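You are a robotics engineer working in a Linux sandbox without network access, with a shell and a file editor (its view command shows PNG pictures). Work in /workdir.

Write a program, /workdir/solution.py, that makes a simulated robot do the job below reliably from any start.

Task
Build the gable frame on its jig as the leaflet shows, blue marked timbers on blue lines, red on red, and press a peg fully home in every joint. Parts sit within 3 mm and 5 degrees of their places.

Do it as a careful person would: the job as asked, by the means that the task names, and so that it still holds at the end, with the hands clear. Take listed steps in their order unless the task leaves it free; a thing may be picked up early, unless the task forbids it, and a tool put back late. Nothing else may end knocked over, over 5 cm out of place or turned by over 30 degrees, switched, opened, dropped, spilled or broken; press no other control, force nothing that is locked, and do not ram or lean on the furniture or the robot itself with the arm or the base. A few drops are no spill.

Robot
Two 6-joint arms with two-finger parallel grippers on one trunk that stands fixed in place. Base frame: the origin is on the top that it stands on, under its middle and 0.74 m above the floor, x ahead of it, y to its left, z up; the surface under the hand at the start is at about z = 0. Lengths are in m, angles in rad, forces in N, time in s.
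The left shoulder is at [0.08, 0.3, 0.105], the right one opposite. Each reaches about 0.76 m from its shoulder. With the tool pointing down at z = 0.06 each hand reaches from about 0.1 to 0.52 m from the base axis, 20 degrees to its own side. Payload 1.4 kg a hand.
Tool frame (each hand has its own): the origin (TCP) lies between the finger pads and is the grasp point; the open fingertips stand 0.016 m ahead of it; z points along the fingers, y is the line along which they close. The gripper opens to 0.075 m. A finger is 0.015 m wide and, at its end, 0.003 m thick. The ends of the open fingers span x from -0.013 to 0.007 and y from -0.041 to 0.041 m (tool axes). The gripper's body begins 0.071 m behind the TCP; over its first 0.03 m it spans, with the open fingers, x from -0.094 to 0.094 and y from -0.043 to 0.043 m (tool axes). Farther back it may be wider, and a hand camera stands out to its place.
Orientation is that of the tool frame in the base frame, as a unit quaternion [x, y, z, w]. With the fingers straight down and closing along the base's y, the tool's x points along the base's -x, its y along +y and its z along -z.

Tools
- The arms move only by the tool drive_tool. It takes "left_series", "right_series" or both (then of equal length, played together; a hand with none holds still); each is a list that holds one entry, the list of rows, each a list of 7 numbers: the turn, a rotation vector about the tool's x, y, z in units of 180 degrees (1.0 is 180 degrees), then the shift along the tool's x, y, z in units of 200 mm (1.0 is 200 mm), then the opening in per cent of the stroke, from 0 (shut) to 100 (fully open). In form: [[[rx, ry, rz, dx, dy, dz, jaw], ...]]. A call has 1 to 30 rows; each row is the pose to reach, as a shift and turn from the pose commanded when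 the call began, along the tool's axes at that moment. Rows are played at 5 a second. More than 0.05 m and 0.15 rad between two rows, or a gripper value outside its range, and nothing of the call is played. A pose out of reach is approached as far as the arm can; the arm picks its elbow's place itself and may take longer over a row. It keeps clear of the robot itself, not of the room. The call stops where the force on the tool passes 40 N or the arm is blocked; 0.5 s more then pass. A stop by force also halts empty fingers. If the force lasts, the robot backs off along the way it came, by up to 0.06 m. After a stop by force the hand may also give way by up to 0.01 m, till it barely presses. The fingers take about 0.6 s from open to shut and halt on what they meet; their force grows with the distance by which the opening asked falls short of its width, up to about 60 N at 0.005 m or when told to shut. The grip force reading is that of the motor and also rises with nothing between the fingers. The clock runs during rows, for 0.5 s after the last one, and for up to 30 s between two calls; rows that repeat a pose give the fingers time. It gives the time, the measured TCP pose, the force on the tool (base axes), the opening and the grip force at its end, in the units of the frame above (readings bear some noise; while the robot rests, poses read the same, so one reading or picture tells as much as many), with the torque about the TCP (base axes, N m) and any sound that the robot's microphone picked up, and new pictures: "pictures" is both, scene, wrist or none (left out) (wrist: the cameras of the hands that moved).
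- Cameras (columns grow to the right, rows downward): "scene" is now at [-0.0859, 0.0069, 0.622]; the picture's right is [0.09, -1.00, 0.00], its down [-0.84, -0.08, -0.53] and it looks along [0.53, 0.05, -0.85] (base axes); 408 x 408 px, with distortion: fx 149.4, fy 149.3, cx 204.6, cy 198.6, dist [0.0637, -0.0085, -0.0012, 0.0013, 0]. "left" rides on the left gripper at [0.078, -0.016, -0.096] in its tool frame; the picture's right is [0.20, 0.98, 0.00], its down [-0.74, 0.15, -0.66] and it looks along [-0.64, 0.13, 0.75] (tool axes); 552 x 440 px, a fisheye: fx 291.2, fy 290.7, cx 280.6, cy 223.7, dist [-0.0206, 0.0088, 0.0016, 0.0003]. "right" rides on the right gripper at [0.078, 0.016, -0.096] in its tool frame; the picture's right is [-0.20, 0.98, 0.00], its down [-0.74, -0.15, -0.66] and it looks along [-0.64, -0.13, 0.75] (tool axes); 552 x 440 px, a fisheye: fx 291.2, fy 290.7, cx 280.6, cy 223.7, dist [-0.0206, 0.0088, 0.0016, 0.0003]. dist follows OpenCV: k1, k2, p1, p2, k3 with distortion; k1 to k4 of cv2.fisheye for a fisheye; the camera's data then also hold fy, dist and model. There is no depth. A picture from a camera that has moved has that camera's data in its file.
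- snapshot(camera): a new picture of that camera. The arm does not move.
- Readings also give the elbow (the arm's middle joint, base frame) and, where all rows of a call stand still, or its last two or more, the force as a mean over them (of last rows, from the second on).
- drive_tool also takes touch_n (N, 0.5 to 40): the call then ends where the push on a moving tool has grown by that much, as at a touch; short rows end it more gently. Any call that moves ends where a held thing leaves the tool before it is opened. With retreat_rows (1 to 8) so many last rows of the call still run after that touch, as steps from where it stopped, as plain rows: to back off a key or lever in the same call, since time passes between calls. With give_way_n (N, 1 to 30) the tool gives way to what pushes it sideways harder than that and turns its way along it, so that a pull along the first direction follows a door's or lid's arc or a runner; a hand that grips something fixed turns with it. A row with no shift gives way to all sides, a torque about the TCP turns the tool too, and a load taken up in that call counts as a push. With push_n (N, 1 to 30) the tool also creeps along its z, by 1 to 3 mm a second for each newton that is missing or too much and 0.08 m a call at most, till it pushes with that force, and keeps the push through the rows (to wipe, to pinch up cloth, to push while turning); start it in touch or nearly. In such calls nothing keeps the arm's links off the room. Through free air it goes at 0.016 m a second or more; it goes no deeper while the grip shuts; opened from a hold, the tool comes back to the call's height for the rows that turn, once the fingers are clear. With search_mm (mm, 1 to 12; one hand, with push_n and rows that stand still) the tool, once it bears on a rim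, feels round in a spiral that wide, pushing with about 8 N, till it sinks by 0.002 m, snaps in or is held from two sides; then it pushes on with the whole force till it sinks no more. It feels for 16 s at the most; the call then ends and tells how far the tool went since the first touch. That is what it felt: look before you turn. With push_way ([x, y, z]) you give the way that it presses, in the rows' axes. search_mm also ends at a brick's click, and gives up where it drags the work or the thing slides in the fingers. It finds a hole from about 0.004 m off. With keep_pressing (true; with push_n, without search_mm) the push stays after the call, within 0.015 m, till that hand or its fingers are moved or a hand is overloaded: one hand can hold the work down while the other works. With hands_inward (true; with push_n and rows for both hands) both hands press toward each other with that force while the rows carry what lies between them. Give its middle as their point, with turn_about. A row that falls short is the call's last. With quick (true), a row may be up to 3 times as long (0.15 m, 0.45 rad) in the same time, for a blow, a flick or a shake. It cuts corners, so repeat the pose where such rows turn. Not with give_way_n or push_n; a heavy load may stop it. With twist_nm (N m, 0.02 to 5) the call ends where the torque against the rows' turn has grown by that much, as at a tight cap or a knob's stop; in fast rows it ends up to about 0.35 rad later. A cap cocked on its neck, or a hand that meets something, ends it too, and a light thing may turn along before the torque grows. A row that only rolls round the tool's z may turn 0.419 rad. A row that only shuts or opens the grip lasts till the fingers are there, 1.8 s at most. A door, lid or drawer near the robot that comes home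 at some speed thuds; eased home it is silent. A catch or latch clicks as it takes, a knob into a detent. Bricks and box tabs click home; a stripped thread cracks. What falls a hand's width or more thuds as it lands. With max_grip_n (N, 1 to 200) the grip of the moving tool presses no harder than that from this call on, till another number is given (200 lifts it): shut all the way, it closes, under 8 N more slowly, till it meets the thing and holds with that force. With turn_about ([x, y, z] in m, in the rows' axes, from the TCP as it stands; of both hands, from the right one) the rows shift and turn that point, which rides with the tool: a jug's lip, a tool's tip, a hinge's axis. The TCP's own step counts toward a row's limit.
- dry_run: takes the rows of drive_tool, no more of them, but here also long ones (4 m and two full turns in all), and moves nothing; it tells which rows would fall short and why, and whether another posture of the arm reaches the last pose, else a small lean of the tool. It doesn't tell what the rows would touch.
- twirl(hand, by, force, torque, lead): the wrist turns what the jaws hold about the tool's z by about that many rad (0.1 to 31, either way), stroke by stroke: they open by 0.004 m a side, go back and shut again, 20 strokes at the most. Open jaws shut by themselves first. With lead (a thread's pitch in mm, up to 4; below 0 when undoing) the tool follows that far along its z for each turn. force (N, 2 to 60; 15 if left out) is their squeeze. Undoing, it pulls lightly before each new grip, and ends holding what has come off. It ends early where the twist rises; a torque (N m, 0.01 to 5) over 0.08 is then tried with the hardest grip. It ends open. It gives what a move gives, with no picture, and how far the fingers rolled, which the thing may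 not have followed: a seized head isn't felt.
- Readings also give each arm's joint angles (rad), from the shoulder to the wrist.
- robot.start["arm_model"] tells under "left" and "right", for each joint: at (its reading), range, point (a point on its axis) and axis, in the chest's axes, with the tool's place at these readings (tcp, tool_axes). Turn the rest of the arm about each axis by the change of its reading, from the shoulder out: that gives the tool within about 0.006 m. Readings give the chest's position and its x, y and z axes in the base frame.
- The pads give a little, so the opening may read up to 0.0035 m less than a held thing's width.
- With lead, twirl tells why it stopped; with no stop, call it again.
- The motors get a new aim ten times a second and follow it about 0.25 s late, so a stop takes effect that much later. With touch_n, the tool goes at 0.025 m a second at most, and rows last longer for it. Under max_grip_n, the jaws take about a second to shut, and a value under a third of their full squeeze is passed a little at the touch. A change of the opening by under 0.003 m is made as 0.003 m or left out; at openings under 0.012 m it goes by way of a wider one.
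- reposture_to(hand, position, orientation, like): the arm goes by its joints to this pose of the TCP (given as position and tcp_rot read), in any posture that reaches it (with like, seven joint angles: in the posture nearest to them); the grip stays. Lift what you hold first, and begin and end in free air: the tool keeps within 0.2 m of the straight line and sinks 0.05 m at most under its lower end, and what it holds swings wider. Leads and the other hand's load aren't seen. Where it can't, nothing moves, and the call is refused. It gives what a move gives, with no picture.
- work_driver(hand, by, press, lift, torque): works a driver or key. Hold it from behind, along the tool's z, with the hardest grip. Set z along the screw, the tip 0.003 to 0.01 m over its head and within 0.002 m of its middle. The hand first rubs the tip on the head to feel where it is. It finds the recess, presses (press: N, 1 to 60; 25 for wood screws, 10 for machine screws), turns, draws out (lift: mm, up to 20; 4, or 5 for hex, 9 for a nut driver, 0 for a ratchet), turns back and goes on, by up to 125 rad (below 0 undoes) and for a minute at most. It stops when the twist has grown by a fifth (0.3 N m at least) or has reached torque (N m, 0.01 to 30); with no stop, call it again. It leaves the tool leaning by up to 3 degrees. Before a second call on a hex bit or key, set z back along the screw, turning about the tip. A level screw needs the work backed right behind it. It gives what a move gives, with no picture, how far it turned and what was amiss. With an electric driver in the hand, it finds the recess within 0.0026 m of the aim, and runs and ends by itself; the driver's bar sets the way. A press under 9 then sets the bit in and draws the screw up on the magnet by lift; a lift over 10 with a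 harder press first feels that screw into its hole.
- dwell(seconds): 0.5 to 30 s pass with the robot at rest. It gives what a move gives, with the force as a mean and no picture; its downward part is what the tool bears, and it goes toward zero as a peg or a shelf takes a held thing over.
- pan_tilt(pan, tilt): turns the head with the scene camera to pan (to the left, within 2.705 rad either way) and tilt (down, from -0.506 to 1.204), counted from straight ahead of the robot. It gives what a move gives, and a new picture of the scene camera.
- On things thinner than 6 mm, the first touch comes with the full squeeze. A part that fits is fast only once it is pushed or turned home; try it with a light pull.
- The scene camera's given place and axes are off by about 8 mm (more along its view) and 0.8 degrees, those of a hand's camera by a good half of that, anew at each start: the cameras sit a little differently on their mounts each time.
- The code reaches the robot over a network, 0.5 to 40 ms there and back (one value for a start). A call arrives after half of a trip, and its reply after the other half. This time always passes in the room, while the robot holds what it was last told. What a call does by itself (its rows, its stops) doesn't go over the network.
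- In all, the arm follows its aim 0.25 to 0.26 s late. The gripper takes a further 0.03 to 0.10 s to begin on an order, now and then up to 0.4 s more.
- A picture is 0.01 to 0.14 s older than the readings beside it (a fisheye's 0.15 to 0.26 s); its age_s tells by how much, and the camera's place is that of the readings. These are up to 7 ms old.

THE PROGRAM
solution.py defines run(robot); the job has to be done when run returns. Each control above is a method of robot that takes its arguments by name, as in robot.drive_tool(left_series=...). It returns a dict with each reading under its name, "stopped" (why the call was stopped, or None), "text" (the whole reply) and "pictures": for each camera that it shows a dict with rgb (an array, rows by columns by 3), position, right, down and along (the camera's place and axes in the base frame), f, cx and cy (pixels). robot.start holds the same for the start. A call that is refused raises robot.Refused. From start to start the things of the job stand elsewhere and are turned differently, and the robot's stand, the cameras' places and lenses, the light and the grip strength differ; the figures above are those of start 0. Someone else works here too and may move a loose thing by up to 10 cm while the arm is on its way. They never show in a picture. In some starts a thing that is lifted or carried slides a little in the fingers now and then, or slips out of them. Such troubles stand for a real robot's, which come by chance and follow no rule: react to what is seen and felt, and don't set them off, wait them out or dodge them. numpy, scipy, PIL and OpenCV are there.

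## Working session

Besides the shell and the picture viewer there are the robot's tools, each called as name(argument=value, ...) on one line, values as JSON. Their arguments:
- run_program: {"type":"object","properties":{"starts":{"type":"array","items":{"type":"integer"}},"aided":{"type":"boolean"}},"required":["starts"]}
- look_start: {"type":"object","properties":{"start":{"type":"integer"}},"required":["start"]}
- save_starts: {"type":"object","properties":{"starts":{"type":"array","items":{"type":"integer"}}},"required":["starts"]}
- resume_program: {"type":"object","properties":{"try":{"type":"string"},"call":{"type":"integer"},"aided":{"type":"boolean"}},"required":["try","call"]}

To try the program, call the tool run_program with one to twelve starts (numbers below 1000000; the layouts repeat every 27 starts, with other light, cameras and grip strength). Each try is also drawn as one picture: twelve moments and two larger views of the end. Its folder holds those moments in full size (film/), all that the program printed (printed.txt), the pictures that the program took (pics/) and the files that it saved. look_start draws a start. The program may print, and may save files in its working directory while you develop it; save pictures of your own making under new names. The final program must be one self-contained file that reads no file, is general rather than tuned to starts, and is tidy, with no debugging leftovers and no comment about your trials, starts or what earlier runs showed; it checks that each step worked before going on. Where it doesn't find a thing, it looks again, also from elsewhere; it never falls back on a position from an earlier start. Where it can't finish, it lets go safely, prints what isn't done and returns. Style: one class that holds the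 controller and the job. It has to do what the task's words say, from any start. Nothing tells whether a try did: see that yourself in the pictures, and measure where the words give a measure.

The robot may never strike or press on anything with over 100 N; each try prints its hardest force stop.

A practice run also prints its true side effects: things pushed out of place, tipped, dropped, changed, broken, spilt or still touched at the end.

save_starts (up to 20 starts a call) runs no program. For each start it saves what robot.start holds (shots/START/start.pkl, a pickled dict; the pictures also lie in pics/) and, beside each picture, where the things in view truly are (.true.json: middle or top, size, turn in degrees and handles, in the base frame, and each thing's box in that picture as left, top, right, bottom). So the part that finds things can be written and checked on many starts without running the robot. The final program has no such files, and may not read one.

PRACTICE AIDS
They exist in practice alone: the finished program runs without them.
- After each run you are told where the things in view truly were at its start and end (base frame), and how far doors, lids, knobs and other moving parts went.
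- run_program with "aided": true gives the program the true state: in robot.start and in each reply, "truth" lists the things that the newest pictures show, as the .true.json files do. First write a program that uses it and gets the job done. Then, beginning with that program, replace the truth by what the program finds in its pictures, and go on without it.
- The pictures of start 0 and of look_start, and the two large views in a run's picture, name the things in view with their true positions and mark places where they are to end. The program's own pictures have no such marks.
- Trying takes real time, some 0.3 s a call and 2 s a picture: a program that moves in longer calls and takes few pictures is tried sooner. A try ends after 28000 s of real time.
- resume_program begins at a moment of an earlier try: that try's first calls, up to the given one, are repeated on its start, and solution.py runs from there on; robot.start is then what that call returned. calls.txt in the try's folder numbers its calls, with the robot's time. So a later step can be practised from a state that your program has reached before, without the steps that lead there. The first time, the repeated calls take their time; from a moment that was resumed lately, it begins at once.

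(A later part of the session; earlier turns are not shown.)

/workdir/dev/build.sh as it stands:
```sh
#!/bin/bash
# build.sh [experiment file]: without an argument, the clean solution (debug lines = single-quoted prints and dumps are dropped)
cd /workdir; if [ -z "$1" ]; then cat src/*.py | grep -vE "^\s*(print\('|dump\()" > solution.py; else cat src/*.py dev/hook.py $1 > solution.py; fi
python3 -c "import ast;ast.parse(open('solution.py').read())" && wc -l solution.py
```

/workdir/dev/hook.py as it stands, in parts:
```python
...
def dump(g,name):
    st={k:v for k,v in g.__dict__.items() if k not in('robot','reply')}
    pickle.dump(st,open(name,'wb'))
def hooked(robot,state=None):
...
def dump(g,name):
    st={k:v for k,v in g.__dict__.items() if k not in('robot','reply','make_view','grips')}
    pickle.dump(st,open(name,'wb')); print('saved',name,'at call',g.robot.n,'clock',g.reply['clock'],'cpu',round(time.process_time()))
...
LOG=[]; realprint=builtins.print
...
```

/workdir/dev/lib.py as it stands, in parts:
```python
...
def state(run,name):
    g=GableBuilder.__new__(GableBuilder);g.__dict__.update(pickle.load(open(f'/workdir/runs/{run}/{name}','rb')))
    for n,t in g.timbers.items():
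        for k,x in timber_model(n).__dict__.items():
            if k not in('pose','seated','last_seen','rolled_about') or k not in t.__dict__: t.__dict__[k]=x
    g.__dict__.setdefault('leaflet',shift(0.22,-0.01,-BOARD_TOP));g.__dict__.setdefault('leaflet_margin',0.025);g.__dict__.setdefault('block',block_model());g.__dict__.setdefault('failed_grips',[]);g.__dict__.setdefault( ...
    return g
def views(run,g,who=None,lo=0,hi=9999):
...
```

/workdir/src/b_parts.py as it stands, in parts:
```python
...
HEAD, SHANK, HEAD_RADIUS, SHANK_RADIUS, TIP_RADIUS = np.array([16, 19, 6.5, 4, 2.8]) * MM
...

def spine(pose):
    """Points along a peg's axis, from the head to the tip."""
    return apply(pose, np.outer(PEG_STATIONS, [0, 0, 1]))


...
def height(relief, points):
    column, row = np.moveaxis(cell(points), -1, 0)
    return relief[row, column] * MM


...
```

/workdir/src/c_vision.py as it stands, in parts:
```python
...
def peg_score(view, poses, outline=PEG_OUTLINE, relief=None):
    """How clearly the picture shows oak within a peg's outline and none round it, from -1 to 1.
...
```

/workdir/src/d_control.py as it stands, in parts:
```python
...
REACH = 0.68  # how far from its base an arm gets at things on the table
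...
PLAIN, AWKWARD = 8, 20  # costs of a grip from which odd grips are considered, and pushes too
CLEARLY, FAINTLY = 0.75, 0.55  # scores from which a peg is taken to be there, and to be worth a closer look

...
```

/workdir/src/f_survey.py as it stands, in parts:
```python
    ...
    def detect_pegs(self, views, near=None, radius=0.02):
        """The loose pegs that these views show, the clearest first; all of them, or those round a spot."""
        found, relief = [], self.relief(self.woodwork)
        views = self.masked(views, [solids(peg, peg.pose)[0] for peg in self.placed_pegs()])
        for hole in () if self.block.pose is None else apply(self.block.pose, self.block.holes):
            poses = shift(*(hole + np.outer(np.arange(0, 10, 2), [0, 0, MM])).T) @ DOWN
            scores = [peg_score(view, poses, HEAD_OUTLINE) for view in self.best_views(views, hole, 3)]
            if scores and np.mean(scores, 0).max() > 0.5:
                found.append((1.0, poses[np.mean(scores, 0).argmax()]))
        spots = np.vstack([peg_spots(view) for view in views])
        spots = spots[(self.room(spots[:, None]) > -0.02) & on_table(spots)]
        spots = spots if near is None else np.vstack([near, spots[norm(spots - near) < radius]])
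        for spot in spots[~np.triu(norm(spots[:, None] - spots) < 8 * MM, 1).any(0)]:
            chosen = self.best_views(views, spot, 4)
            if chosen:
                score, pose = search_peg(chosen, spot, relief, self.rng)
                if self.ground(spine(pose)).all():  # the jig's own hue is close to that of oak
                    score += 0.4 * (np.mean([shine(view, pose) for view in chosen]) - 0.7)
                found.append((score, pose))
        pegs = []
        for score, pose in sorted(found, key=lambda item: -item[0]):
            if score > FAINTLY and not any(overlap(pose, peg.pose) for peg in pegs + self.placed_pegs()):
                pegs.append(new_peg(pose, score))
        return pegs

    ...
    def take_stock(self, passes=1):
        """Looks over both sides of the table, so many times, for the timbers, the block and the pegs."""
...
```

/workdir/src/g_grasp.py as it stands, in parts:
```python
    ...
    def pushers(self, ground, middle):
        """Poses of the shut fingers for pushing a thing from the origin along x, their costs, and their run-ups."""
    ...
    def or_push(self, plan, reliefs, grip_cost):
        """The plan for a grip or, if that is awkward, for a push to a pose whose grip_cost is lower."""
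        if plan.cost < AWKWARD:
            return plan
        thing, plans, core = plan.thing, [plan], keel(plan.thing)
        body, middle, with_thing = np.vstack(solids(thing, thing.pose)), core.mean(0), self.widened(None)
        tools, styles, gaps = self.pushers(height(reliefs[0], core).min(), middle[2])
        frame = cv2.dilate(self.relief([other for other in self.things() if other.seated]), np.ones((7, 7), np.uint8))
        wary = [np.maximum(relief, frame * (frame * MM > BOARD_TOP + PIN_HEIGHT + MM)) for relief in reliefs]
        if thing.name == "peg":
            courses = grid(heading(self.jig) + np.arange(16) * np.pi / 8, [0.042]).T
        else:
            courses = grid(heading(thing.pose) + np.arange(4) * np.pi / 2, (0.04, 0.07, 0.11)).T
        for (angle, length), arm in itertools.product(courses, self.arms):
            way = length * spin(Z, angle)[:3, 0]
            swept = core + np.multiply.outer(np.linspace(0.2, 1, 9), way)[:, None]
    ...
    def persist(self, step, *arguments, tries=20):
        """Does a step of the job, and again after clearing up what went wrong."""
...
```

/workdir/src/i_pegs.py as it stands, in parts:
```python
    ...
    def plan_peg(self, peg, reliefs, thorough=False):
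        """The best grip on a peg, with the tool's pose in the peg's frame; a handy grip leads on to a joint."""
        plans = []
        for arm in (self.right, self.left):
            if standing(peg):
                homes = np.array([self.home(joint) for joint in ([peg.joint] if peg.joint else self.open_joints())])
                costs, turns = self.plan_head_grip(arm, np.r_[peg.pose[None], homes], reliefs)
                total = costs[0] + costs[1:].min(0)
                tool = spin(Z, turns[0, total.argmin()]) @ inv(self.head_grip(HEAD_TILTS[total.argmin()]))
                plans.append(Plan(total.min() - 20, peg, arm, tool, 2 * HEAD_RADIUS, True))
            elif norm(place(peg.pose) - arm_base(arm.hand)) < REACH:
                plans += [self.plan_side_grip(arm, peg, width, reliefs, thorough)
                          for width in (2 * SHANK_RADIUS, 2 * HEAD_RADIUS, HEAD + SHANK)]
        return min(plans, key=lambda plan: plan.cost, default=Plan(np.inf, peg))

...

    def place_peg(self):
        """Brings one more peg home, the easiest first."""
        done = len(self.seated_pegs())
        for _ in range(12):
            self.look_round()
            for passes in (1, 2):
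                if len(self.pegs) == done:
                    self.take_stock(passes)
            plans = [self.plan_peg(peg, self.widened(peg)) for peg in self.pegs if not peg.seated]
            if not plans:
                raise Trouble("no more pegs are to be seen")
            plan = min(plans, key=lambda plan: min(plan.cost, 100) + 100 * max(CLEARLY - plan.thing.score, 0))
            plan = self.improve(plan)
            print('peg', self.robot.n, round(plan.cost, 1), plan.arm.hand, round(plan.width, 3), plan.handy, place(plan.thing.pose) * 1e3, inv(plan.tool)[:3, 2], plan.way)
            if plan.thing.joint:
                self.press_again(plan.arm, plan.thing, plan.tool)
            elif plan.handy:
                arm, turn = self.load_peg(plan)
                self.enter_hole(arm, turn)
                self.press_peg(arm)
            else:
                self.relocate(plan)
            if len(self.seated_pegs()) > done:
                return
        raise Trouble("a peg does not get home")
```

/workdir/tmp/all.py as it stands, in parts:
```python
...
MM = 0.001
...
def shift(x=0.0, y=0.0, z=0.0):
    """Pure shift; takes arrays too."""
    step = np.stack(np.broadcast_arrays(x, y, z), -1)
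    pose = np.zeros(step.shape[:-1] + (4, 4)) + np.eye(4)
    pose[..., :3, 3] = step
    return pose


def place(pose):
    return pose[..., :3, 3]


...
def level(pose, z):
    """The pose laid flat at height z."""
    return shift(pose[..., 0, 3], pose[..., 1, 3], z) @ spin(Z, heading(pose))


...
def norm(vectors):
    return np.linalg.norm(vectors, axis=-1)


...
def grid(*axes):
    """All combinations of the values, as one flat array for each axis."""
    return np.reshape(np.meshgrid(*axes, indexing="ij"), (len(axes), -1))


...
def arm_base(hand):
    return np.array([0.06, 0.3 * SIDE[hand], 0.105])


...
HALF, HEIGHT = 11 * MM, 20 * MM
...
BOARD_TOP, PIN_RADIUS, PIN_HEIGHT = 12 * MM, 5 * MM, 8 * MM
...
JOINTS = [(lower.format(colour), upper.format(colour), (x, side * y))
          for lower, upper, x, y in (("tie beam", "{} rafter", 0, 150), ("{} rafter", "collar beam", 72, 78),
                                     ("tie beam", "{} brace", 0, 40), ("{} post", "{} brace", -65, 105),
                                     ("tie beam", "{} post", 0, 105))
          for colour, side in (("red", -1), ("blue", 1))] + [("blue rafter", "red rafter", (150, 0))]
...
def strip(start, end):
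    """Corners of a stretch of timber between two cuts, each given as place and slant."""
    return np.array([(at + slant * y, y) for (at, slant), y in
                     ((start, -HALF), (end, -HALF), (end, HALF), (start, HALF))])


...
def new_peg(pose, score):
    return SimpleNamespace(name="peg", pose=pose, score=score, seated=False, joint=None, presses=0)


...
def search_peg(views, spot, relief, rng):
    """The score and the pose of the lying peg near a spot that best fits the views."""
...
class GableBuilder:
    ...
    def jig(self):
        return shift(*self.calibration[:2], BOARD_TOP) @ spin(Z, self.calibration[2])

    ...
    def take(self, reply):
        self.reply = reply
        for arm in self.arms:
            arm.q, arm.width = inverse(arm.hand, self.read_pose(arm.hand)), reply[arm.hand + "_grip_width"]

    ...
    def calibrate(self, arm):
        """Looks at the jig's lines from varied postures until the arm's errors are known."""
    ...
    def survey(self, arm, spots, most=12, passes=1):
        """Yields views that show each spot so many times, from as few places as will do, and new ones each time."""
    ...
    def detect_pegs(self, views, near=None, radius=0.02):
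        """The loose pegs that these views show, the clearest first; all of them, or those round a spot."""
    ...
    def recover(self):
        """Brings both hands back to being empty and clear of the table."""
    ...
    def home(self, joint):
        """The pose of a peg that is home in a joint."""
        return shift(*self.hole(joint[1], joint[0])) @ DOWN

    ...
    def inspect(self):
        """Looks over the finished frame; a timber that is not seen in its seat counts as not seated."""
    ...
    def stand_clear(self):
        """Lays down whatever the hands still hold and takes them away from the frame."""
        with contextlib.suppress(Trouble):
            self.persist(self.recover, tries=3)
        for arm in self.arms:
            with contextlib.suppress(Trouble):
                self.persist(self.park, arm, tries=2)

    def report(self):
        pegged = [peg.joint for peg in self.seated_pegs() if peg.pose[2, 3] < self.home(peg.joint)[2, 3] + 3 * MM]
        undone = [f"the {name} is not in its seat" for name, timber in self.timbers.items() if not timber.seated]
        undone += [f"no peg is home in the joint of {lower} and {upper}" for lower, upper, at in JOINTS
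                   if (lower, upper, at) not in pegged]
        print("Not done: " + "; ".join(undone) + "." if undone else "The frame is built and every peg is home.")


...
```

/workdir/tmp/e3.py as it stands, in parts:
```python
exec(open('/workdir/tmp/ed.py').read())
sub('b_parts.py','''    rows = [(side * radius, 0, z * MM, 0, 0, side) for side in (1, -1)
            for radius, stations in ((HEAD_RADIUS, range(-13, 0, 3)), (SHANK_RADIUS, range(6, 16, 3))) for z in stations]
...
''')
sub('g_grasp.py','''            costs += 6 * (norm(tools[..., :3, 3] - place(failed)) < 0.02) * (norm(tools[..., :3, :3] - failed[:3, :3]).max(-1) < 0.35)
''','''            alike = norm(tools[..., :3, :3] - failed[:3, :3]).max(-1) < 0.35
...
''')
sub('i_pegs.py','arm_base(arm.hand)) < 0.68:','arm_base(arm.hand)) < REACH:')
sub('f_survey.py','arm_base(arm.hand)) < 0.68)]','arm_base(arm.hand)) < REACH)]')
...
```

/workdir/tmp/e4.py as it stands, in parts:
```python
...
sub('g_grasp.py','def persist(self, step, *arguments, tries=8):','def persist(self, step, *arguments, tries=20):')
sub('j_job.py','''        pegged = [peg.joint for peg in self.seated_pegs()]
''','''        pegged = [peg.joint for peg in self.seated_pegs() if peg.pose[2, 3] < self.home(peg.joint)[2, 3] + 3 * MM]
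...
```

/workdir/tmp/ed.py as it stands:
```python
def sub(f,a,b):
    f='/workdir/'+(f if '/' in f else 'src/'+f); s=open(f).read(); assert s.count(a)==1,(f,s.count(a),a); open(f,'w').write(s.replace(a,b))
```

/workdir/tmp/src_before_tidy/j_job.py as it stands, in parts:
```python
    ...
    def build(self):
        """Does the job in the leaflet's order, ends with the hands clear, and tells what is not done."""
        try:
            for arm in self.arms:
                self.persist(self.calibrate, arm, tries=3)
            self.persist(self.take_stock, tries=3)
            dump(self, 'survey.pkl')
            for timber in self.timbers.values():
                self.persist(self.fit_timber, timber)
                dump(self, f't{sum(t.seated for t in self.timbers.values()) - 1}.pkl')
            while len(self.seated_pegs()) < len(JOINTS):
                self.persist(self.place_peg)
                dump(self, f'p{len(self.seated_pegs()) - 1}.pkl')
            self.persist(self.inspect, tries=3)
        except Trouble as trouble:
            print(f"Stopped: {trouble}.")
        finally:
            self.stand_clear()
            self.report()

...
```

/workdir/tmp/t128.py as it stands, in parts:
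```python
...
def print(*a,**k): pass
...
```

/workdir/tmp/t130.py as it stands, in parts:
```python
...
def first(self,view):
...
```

View /workdir/tmp/a.png

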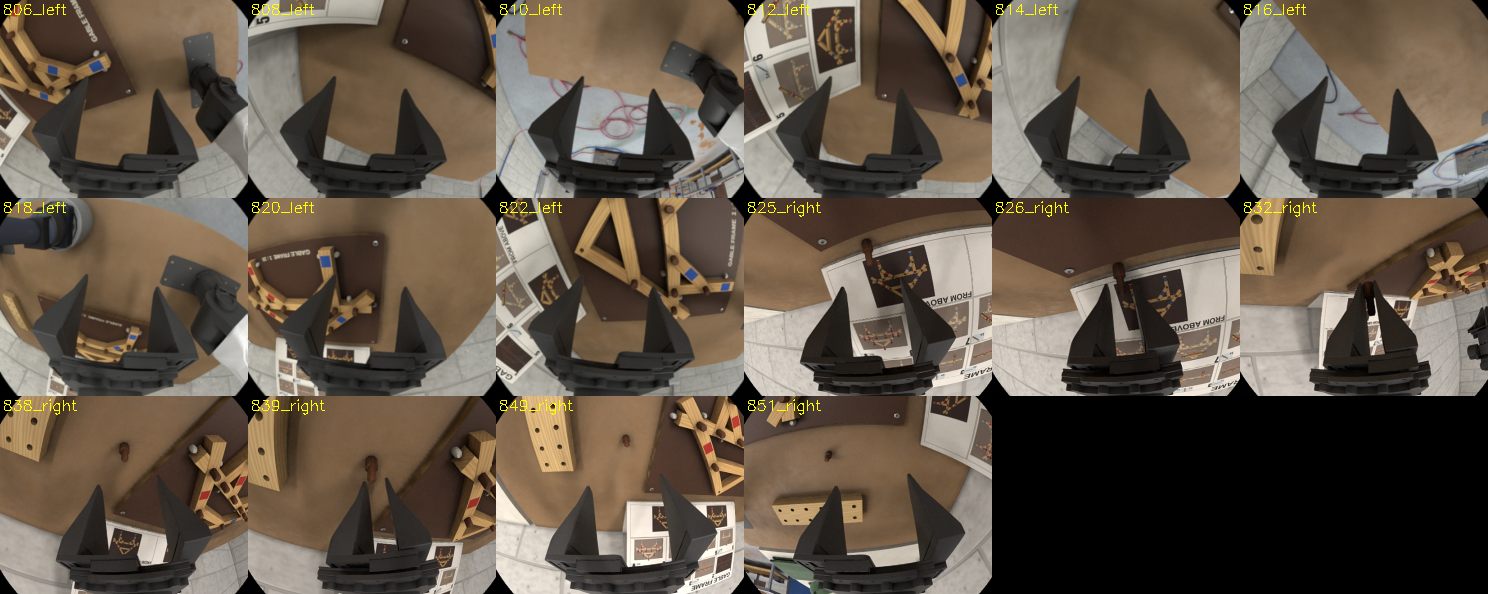

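```bash
cd /workdir
python3 - <<'E'
exec(open('tmp/ed.py').read())
sub('b_parts.py','''def spine(pose):
''','''def upended(peg):
    return peg.pose[2, 2] > 0.95


def spine(pose):
''')
s=open('src/c_vision.py').read()
s+='''

def search_upended(views, spot, relief):
    """The score and the pose of the peg on its head near a spot that best fits the views."""
    steps = np.arange(-16, 17) * MM
    poses = shift(*grid(spot[0] + steps, spot[1] + steps))
    poses = shift(z=height(relief, place(poses)) + HEAD) @ poses
    score = np.sort([peg_score(view, poses, relief=relief) for view in views], 0)[-3:].mean(0)
    return score.max(), poses[score.argmax()]
'''
open('src/c_vision.py','w').write(s)
E
tail -c 300 src/c_vision.py; head -c 200 src/d_control.py; cat dev/x24.py; grep -n "print('" src/f_survey.py
```

```text
   steps = np.arange(-16, 17) * MM
    poses = shift(*grid(spot[0] + steps, spot[1] + steps))
    poses = shift(z=height(relief, place(poses)) + HEAD) @ poses
    score = np.sort([peg_score(view, poses, relief=relief) for view in views], 0)[-3:].mean(0)
    return score.max(), poses[score.argmax()]


# -------------------------------------------------------------------------------- controller

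DRAG = np.array([4, 12, 11, 7, 7, 6]) * MM  # how far each joint trails its aim (rad)
BACKLASH = 2 * MMdef run(robot):
    g=hooked(robot,'044_start37/trouble258.pkl'); g.take(robot.start)
    try:
        g.recover()
        for timber in g.timbers.values():
            g.persist(g.fit_timber, timber, tries=5)
    except Exception: print('CRASH',traceback.format_exc()[-900:])
    realprint(''.join(l[:130].strip()+'\n' for l in LOG if 'saved' not in l and not l.startswith('    '))[-2500:])
45:        print('leaflet', scores.max(), place(feet[scores.argmax()]))
143:            print('  bar', self.robot.n, score, spot)
164:        print('  sized', self.robot.n, score, place(middle), middle[:3, 0])
176:        print('  fits', sorted((fit.count, round(fit.share, 2)) for fit in fits)[-4:], place(timber.pose @ shift(z=-0.01)), timber.pose[2, :2])
```

save_starts(starts=[26])

```text
shots/26: start.pkl, pics/000_scene.true.json, pics/000_right.true.json, pics/000_left.true.json
```

```bash
cd /workdir; python3 - <<'E'
exec(open('tmp/ed.py').read())
sub('f_survey.py','''                score, pose = search_peg(chosen, spot, relief, self.rng)
''','''                score, pose = search_peg(chosen, spot, relief, self.rng)
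                if len(chosen) > 1:  # in a single view, a peg on its head looks much like one that lies
                    score, pose = max((score, pose), search_upended(chosen, spot, relief), key=lambda fit: fit[0])
''')
sub('g_grasp.py','''        tools, styles, gaps = self.pushers(height(reliefs[0], core).min(), middle[2])
''','''        lowest = thing.pose[2, 3] + 5 * MM if upended(thing) else height(reliefs[0], core).min()
        tools, styles, gaps = self.pushers(lowest, middle[2])
''')
sub('b_parts.py','''def upended(peg):
    return peg.pose[2, 2] > 0.95
''','''def upended(thing):
    """Whether the thing is a peg that stands on its head."""
    return thing.name == "peg" and thing.pose[2, 2] > 0.95
''')
sub('g_grasp.py','''        """The plan for a grip or, if that is awkward, for a push to a pose whose grip_cost is lower."""
''','''        """The plan for a grip or, if that is awkward, for a push to a pose whose grip_cost is lower.

        A peg that stands on its head is pushed by its shank, so that it lies down."""
''')
sub('i_pegs.py','''            elif norm(place(peg.pose) - arm_base(arm.hand)) < REACH:
''','''            elif not upended(peg) and norm(place(peg.pose) - arm_base(arm.hand)) < REACH:
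''')
sub('i_pegs.py','''    def place_peg(self):
        """Brings one more peg home, the easiest first."""
''','''    def place_peg(self, searches):
        """Brings one more peg home, the easiest first; while none is known, it uses up the searches of the table."""
''')
sub('i_pegs.py','''            for passes in (1, 2):
                if len(self.pegs) == done:
                    self.take_stock(passes)
''','''            while len(self.pegs) == done and searches:
                self.take_stock(searches.pop(0))
''')
sub('j_job.py','''self.persist(self.place_peg)''','''self.persist(self.place_peg, list(SEARCHES))''')
sub('d_control.py','''CLEARLY, FAINTLY''','''SEARCHES = (1, 2, 2, 1, 2, 3, 2, 2, 3)  # how often each search for a missing peg looks at every spot of the table
CLEARLY, FAINTLY''')
E
cat > dev/x25.py <<'E'
def run(robot):
    g=hooked(robot)
    for arm in g.arms: g.calibrate(arm)
    g.take_stock(); dump(g,'survey.pkl'); realprint(len(g.pegs),g.robot.n,[(round(float(p.score),2),upended(p)) for p in g.pegs])
E
dev/build.sh dev/x25.py
```

```text
2392 solution.py
```

run_program(starts=[26], aided=true)

```text
start 26: the program ran to its end; ended at 208 s after 86 calls; force stops 0; side effects: none; picture: runs/050_start26/film.png
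truly, at the start (base frame, m): tie beam middle [0.365, 0.335, 0.01], turned 2.0 degrees; collar beam middle [0.156, 0.425, 0.01], turned -178.0 degrees; blue marked post middle [0.526, 0.523, 0.01], turned -150.0 degrees; blue marked brace middle [0.28, -0.46, 0.01], turned -149.0 degrees; blue marked rafter middle [0.375, -0.17, 0.01], turned 0.0 degrees; red marked post middle [0.454, -0.215, 0.01], turned 4.0 degrees; red marked brace middle [0.583, 0.421, 0.01], turned 19.0 degrees; red marked rafter middle [0.346, 0.383, 0.01], turned -1.0 degrees; oak peg middle [0.174, -0.208, 0.007], turned 113.0 degrees; oak peg middle [0.233, -0.255, 0.007], turned 148.0 degrees; oak peg middle [0.457, -0.403, 0.007], turned 166.0 degrees; oak peg middle [0.287, -0.222, 0.007], turned -102.0 degrees; oak peg middle [0.385, -0.414, 0.007], turned -3.0 degrees; oak peg middle [0.588, -0.245, 0.007], turned 4.0 degrees; oak peg middle [0.182, -0.019, 0.007], turned -75.0 degrees; oak peg middle [0.594, -0.302, 0.007], turned -123.0 degrees
truly, at the end (base frame, m): tie beam middle [0.365, 0.335, 0.01], turned 2.0 degrees; collar beam middle [0.156, 0.425, 0.01], turned -178.0 degrees; blue marked post middle [0.526, 0.523, 0.01], turned -150.0 degrees; blue marked brace middle [0.28, -0.46, 0.01], turned -149.0 degrees; blue marked rafter middle [0.375, -0.17, 0.01], turned 0.0 degrees; red marked post middle [0.454, -0.215, 0.01], turned 4.0 degrees; red marked brace middle [0.583, 0.421, 0.01], turned 19.0 degrees; red marked rafter middle [0.346, 0.383, 0.01], turned -1.0 degrees; oak peg middle [0.174, -0.208, 0.007], turned 113.0 degrees; oak peg middle [0.233, -0.255, 0.007], turned 148.0 degrees; oak peg middle [0.457, -0.403, 0.007], turned 166.0 degrees; oak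 peg middle [0.287, -0.222, 0.007], turned -102.0 degrees; oak peg middle [0.385, -0.414, 0.007], turned -3.0 degrees; oak peg middle [0.588, -0.245, 0.007], turned 4.0 degrees; oak peg middle [0.195, -0.364, 0.007], turned 68.0 degrees; oak peg middle [0.182, -0.019, 0.007], turned -75.0 degrees
11 86 [(0.97, np.False_), (0.96, np.False_), (0.95, np.False_), (0.91, np.False_), (0.91, np.False_), (0.88, np.False_), (0.86, np.False_), (0.86, np.False_), (0.85, np.False_), (0.84, np.False_), (0.77, np.False_)]
```

```bash
cd /workdir; cat > dev/x26.py <<'E'
def run(robot):
    g=hooked(robot,'050_start26/survey.pkl'); g.take(robot.start)
    for arm in g.arms: arm.synced=False; arm.aim=arm.want=arm.q; arm.opening=arm.width
    for t in g.timbers.values(): t.pose=level(g.jig@t.seat,BOARD_TOP+HEIGHT); t.seated=True
    g.pegs=[]
    for j in JOINTS[:-1]:
        p=new_peg(g.home(j),1); p.joint=j; p.seated=True; g.pegs.append(p)
    try:
        g.recover(); g.inspect(); dump(g,'p9.pkl')
        g.persist(g.place_peg,[1,2],tries=5); g.stand_clear(); g.report()
    except Exception: print('CRASH',traceback.format_exc()[-900:])
    realprint(''.join(l[:150].strip()+'\n' for l in LOG if 'saved' not in l and not l.startswith('    '))[-2500:])
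E
dev/build.sh dev/x26.py
```

```text
2400 solution.py
```

resume_program(try="048_start26", call=849, aided=true)

```text
start 26: the program ran to its end; ended at 2227 s after 100 calls; force stops 0; side effects: none; picture: runs/051_start26/film.png
truly, at the start (base frame, m): tie beam middle [0.365, 0.335, 0.01], turned 2.0 degrees; collar beam middle [0.156, 0.425, 0.01], turned -178.0 degrees; blue marked post middle [0.526, 0.523, 0.01], turned -150.0 degrees; blue marked brace middle [0.28, -0.46, 0.01], turned -149.0 degrees; blue marked rafter middle [0.375, -0.17, 0.01], turned 0.0 degrees; red marked post middle [0.454, -0.215, 0.01], turned 4.0 degrees; red marked brace middle [0.583, 0.421, 0.01], turned 19.0 degrees; red marked rafter middle [0.346, 0.383, 0.01], turned -1.0 degrees; oak peg middle [0.174, -0.208, 0.007], turned 113.0 degrees; oak peg middle [0.233, -0.255, 0.007], turned 148.0 degrees; oak peg middle [0.457, -0.403, 0.007], turned 166.0 degrees; oak peg middle [0.287, -0.222, 0.007], turned -102.0 degrees; oak peg middle [0.385, -0.414, 0.007], turned -3.0 degrees; oak peg middle [0.588, -0.245, 0.007], turned 4.0 degrees; oak peg middle [0.182, -0.019, 0.007], turned -75.0 degrees; oak peg middle [0.594, -0.302, 0.007], turned -123.0 degrees
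truly, at the end (base frame, m): tie beam middle [0.369, 0.08, 0.022], turned -90.0 degrees; collar beam middle [0.44, 0.08, 0.022], turned -90.0 degrees; blue marked post middle [0.306, 0.185, 0.022], turned 0.0 degrees; blue marked brace middle [0.336, 0.152, 0.022], turned -45.0 degrees; blue marked rafter middle [0.431, 0.168, 0.022], turned -45.0 degrees; red marked post middle [0.307, -0.025, 0.022], turned 0.0 degrees; red marked brace middle [0.336, 0.007, 0.022], turned 45.0 degrees; red marked rafter middle [0.431, -0.007, 0.022], turned 45.0 degrees; oak peg middle [0.441, 0.002, 0.03], turned 57.0 degrees; oak peg middle [0.369, -0.025, 0.03], turned 21.0 degrees; oak peg middle [0.44, 0.158, 0.03], turned 71.0 degrees; oak peg middle [0.518, 0.081, 0.03], turned -46.0 degrees; peg block middle [0.375, -0.31, 0.013], turned -90.0 degrees; folded work shorts middle [0.202, -0.76, 0.024], turned 1.0 degrees; folded work shorts middle [0.21, -0.766, 0.008], turned -1.0 degrees
inspect 7 {'blue post'}
inspect 9 set()
leaflet 58.868084 [ 0.228 -0.03  -0.012]
peg 60 25.8 right 0 False [ 436.336 -181.348   16.   ] [-0.031  0.15  -0.988] [-0.045 -0.019  0.   ]
peg 71 1.0 right 0.008 True [ 414.025 -189.87     6.5  ] [ 0.955  0.    -0.296] None
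picked 77 0.95 0.0065
joint ('blue rafter', 'red rafter', (150, 0)) 0.4 1.9 nominal [ 8.908  0.    40.616]
across 84 10 1.0 [-1.3 -0.  -0. ]
entered 0 [ 8.   0.1 40.6]
clearance 4.415582428553569
checked 97 16 0.76 0.98 [-0.  -0.2 -0.7]
The frame is built and every peg is home.
```

```bash
cd /workdir; cat > tmp/t122.py <<'E'
exec(open('/workdir/dev/lib.py').read())
cv2.setNumThreads(0)
sp,su=search_peg,search_upended; rec=[]
def search_peg(v,s,r,g):
    o=sp(v,s,r,g); rec.append([o[0],-1,*place(o[1])[:2],len(v)]); return o
def search_upended(v,s,r):
    o=su(v,s,r); rec[-1][1]=o[0]; return o
for run in sys.argv[1:]:
    g=state(run,'survey.pkl'); vs=[v for v in views(run,g,'take_stock',0,110) if v.hand=='right']; rec.clear()
    pegs=g.detect_pegs(vs); R=np.array(rec); m=(R[:,1]>0.45)
    print(run,len(vs),len(pegs),'upended',[(round(float(p.score),2),(place(p.pose)*1e3).round()) for p in pegs if upended(p)],'max up',R[:,1].max().round(2),'closest margins',np.sort((R[:,0]-R[:,1])[m])[:4].round(2),flush=True)
E
(timeout 400 python3 tmp/t122.py 047_start44 047_start45 047_start54 047_start55 047_start56 044_start31 044_start35 > tmp/o1.txt 2>&1 &) ; timeout 400 python3 tmp/t122.py 047_start57 047_start58 047_start59 047_start60 047_start61 044_start39 044_start40; sleep 5; cat tmp/o1.txt
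```

```text
047_start57 12 10 upended [] max up 0.53 closest margins [-0.04  0.28  0.29  0.39]
047_start58 12 11 upended [] max up 0.52 closest margins [0.23 0.31 0.31 0.32]
047_start59 11 11 upended [] max up 0.68 closest margins [0.2  0.42 0.43 0.44]
047_start60 12 11 upended [] max up 0.46 closest margins [0.41]
047_start61 12 11 upended [] max up 0.6 closest margins [0.26 0.27 0.28 0.47]
044_start39 12 11 upended [] max up 0.47 closest margins [0.39]
044_start40 12 12 upended [] max up 0.49 closest margins [0.38 0.4 ]
047_start44 12 10 upended [] max up 0.64 closest margins [-0.1  -0.1   0.18  0.32]
047_start45 12 11 upended [] max up 0.47 closest margins [-0.06  0.41]
047_start54 12 11 upended [] max up 0.68 closest margins [-0.11  0.23  0.32  0.42]
047_start55 12 9 upended [] max up 0.41 closest margins []
047_start56 12 11 upended [] max up 0.49 closest margins [0.43 0.47]
044_start31 12 11 upended [] max up 0.55 closest margins [0.37 0.45]
```

```bash
cd /workdir; dev/build.sh; awk 'length>120' solution.py | wc -l; diff tmp/clean_v1.py solution.py; cp solution.py tmp/clean_v2.py
```

```text
2310 solution.py
0
392a393,397
> def upended(thing):
>     """Whether the thing is a peg that stands on its head."""
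>     return thing.name == "peg" and thing.pose[2, 2] > 0.95
> 
> 
851a857,865
> def search_upended(views, spot, relief):
>     """The score and the pose of the peg on its head near a spot that best fits the views."""
>     steps = np.arange(-16, 17) * MM
>     poses = shift(*grid(spot[0] + steps, spot[1] + steps))
>     poses = shift(z=height(relief, place(poses)) + HEAD) @ poses
>     score = np.sort([peg_score(view, poses, relief=relief) for view in views], 0)[-3:].mean(0)
>     return score.max(), poses[score.argmax()]
> 
> 
879a894
> SEARCHES = (1, 2, 2, 1, 2, 3, 2, 2, 3)  # how often each search for a missing peg looks at every spot of the table
1355a1371,1372
>                 if len(chosen) > 1:  # in a single view, a peg on its head looks much like one that lies
>                     score, pose = max((score, pose), search_upended(chosen, spot, relief), key=lambda fit: fit[0])
1551c1568,1570
<         """The plan for a grip or, if that is awkward, for a push to a pose whose grip_cost is lower."""
---
>         """The plan for a grip or, if that is awkward, for a push to a pose whose grip_cost is lower.
> 
>         A peg that stands on its head is pushed by its shank, so that it lies down."""
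1556c1575,1576
<         tools, styles, gaps = self.pushers(height(reliefs[0], core).min(), middle[2])
---
>         lowest = thing.pose[2, 3] + 5 * MM if upended(thing) else height(reliefs[0], core).min()
>         tools, styles, gaps = self.pushers(lowest, middle[2])
1989c2009
<             elif norm(place(peg.pose) - arm_base(arm.hand)) < REACH:
---
>             elif not upended(peg) and norm(place(peg.pose) - arm_base(arm.hand)) < REACH:
2219,2220c2239,2240
<     def place_peg(self):
<         """Brings one more peg home, the easiest first."""
---
>     def place_peg(self, searches):
>         """Brings one more peg home, the easiest first; while none is known, it uses up the searches of the table."""
2224,2226c2244,2245
<             for passes in (1, 2):
<                 if len(self.pegs) == done:
<                     self.take_stock(passes)
---
>             while len(self.pegs) == done and searches:
>                 self.take_stock(searches.pop(0))
2255c2274
<                 self.persist(self.place_peg)
---
>                 self.persist(self.place_peg, list(SEARCHES))
```

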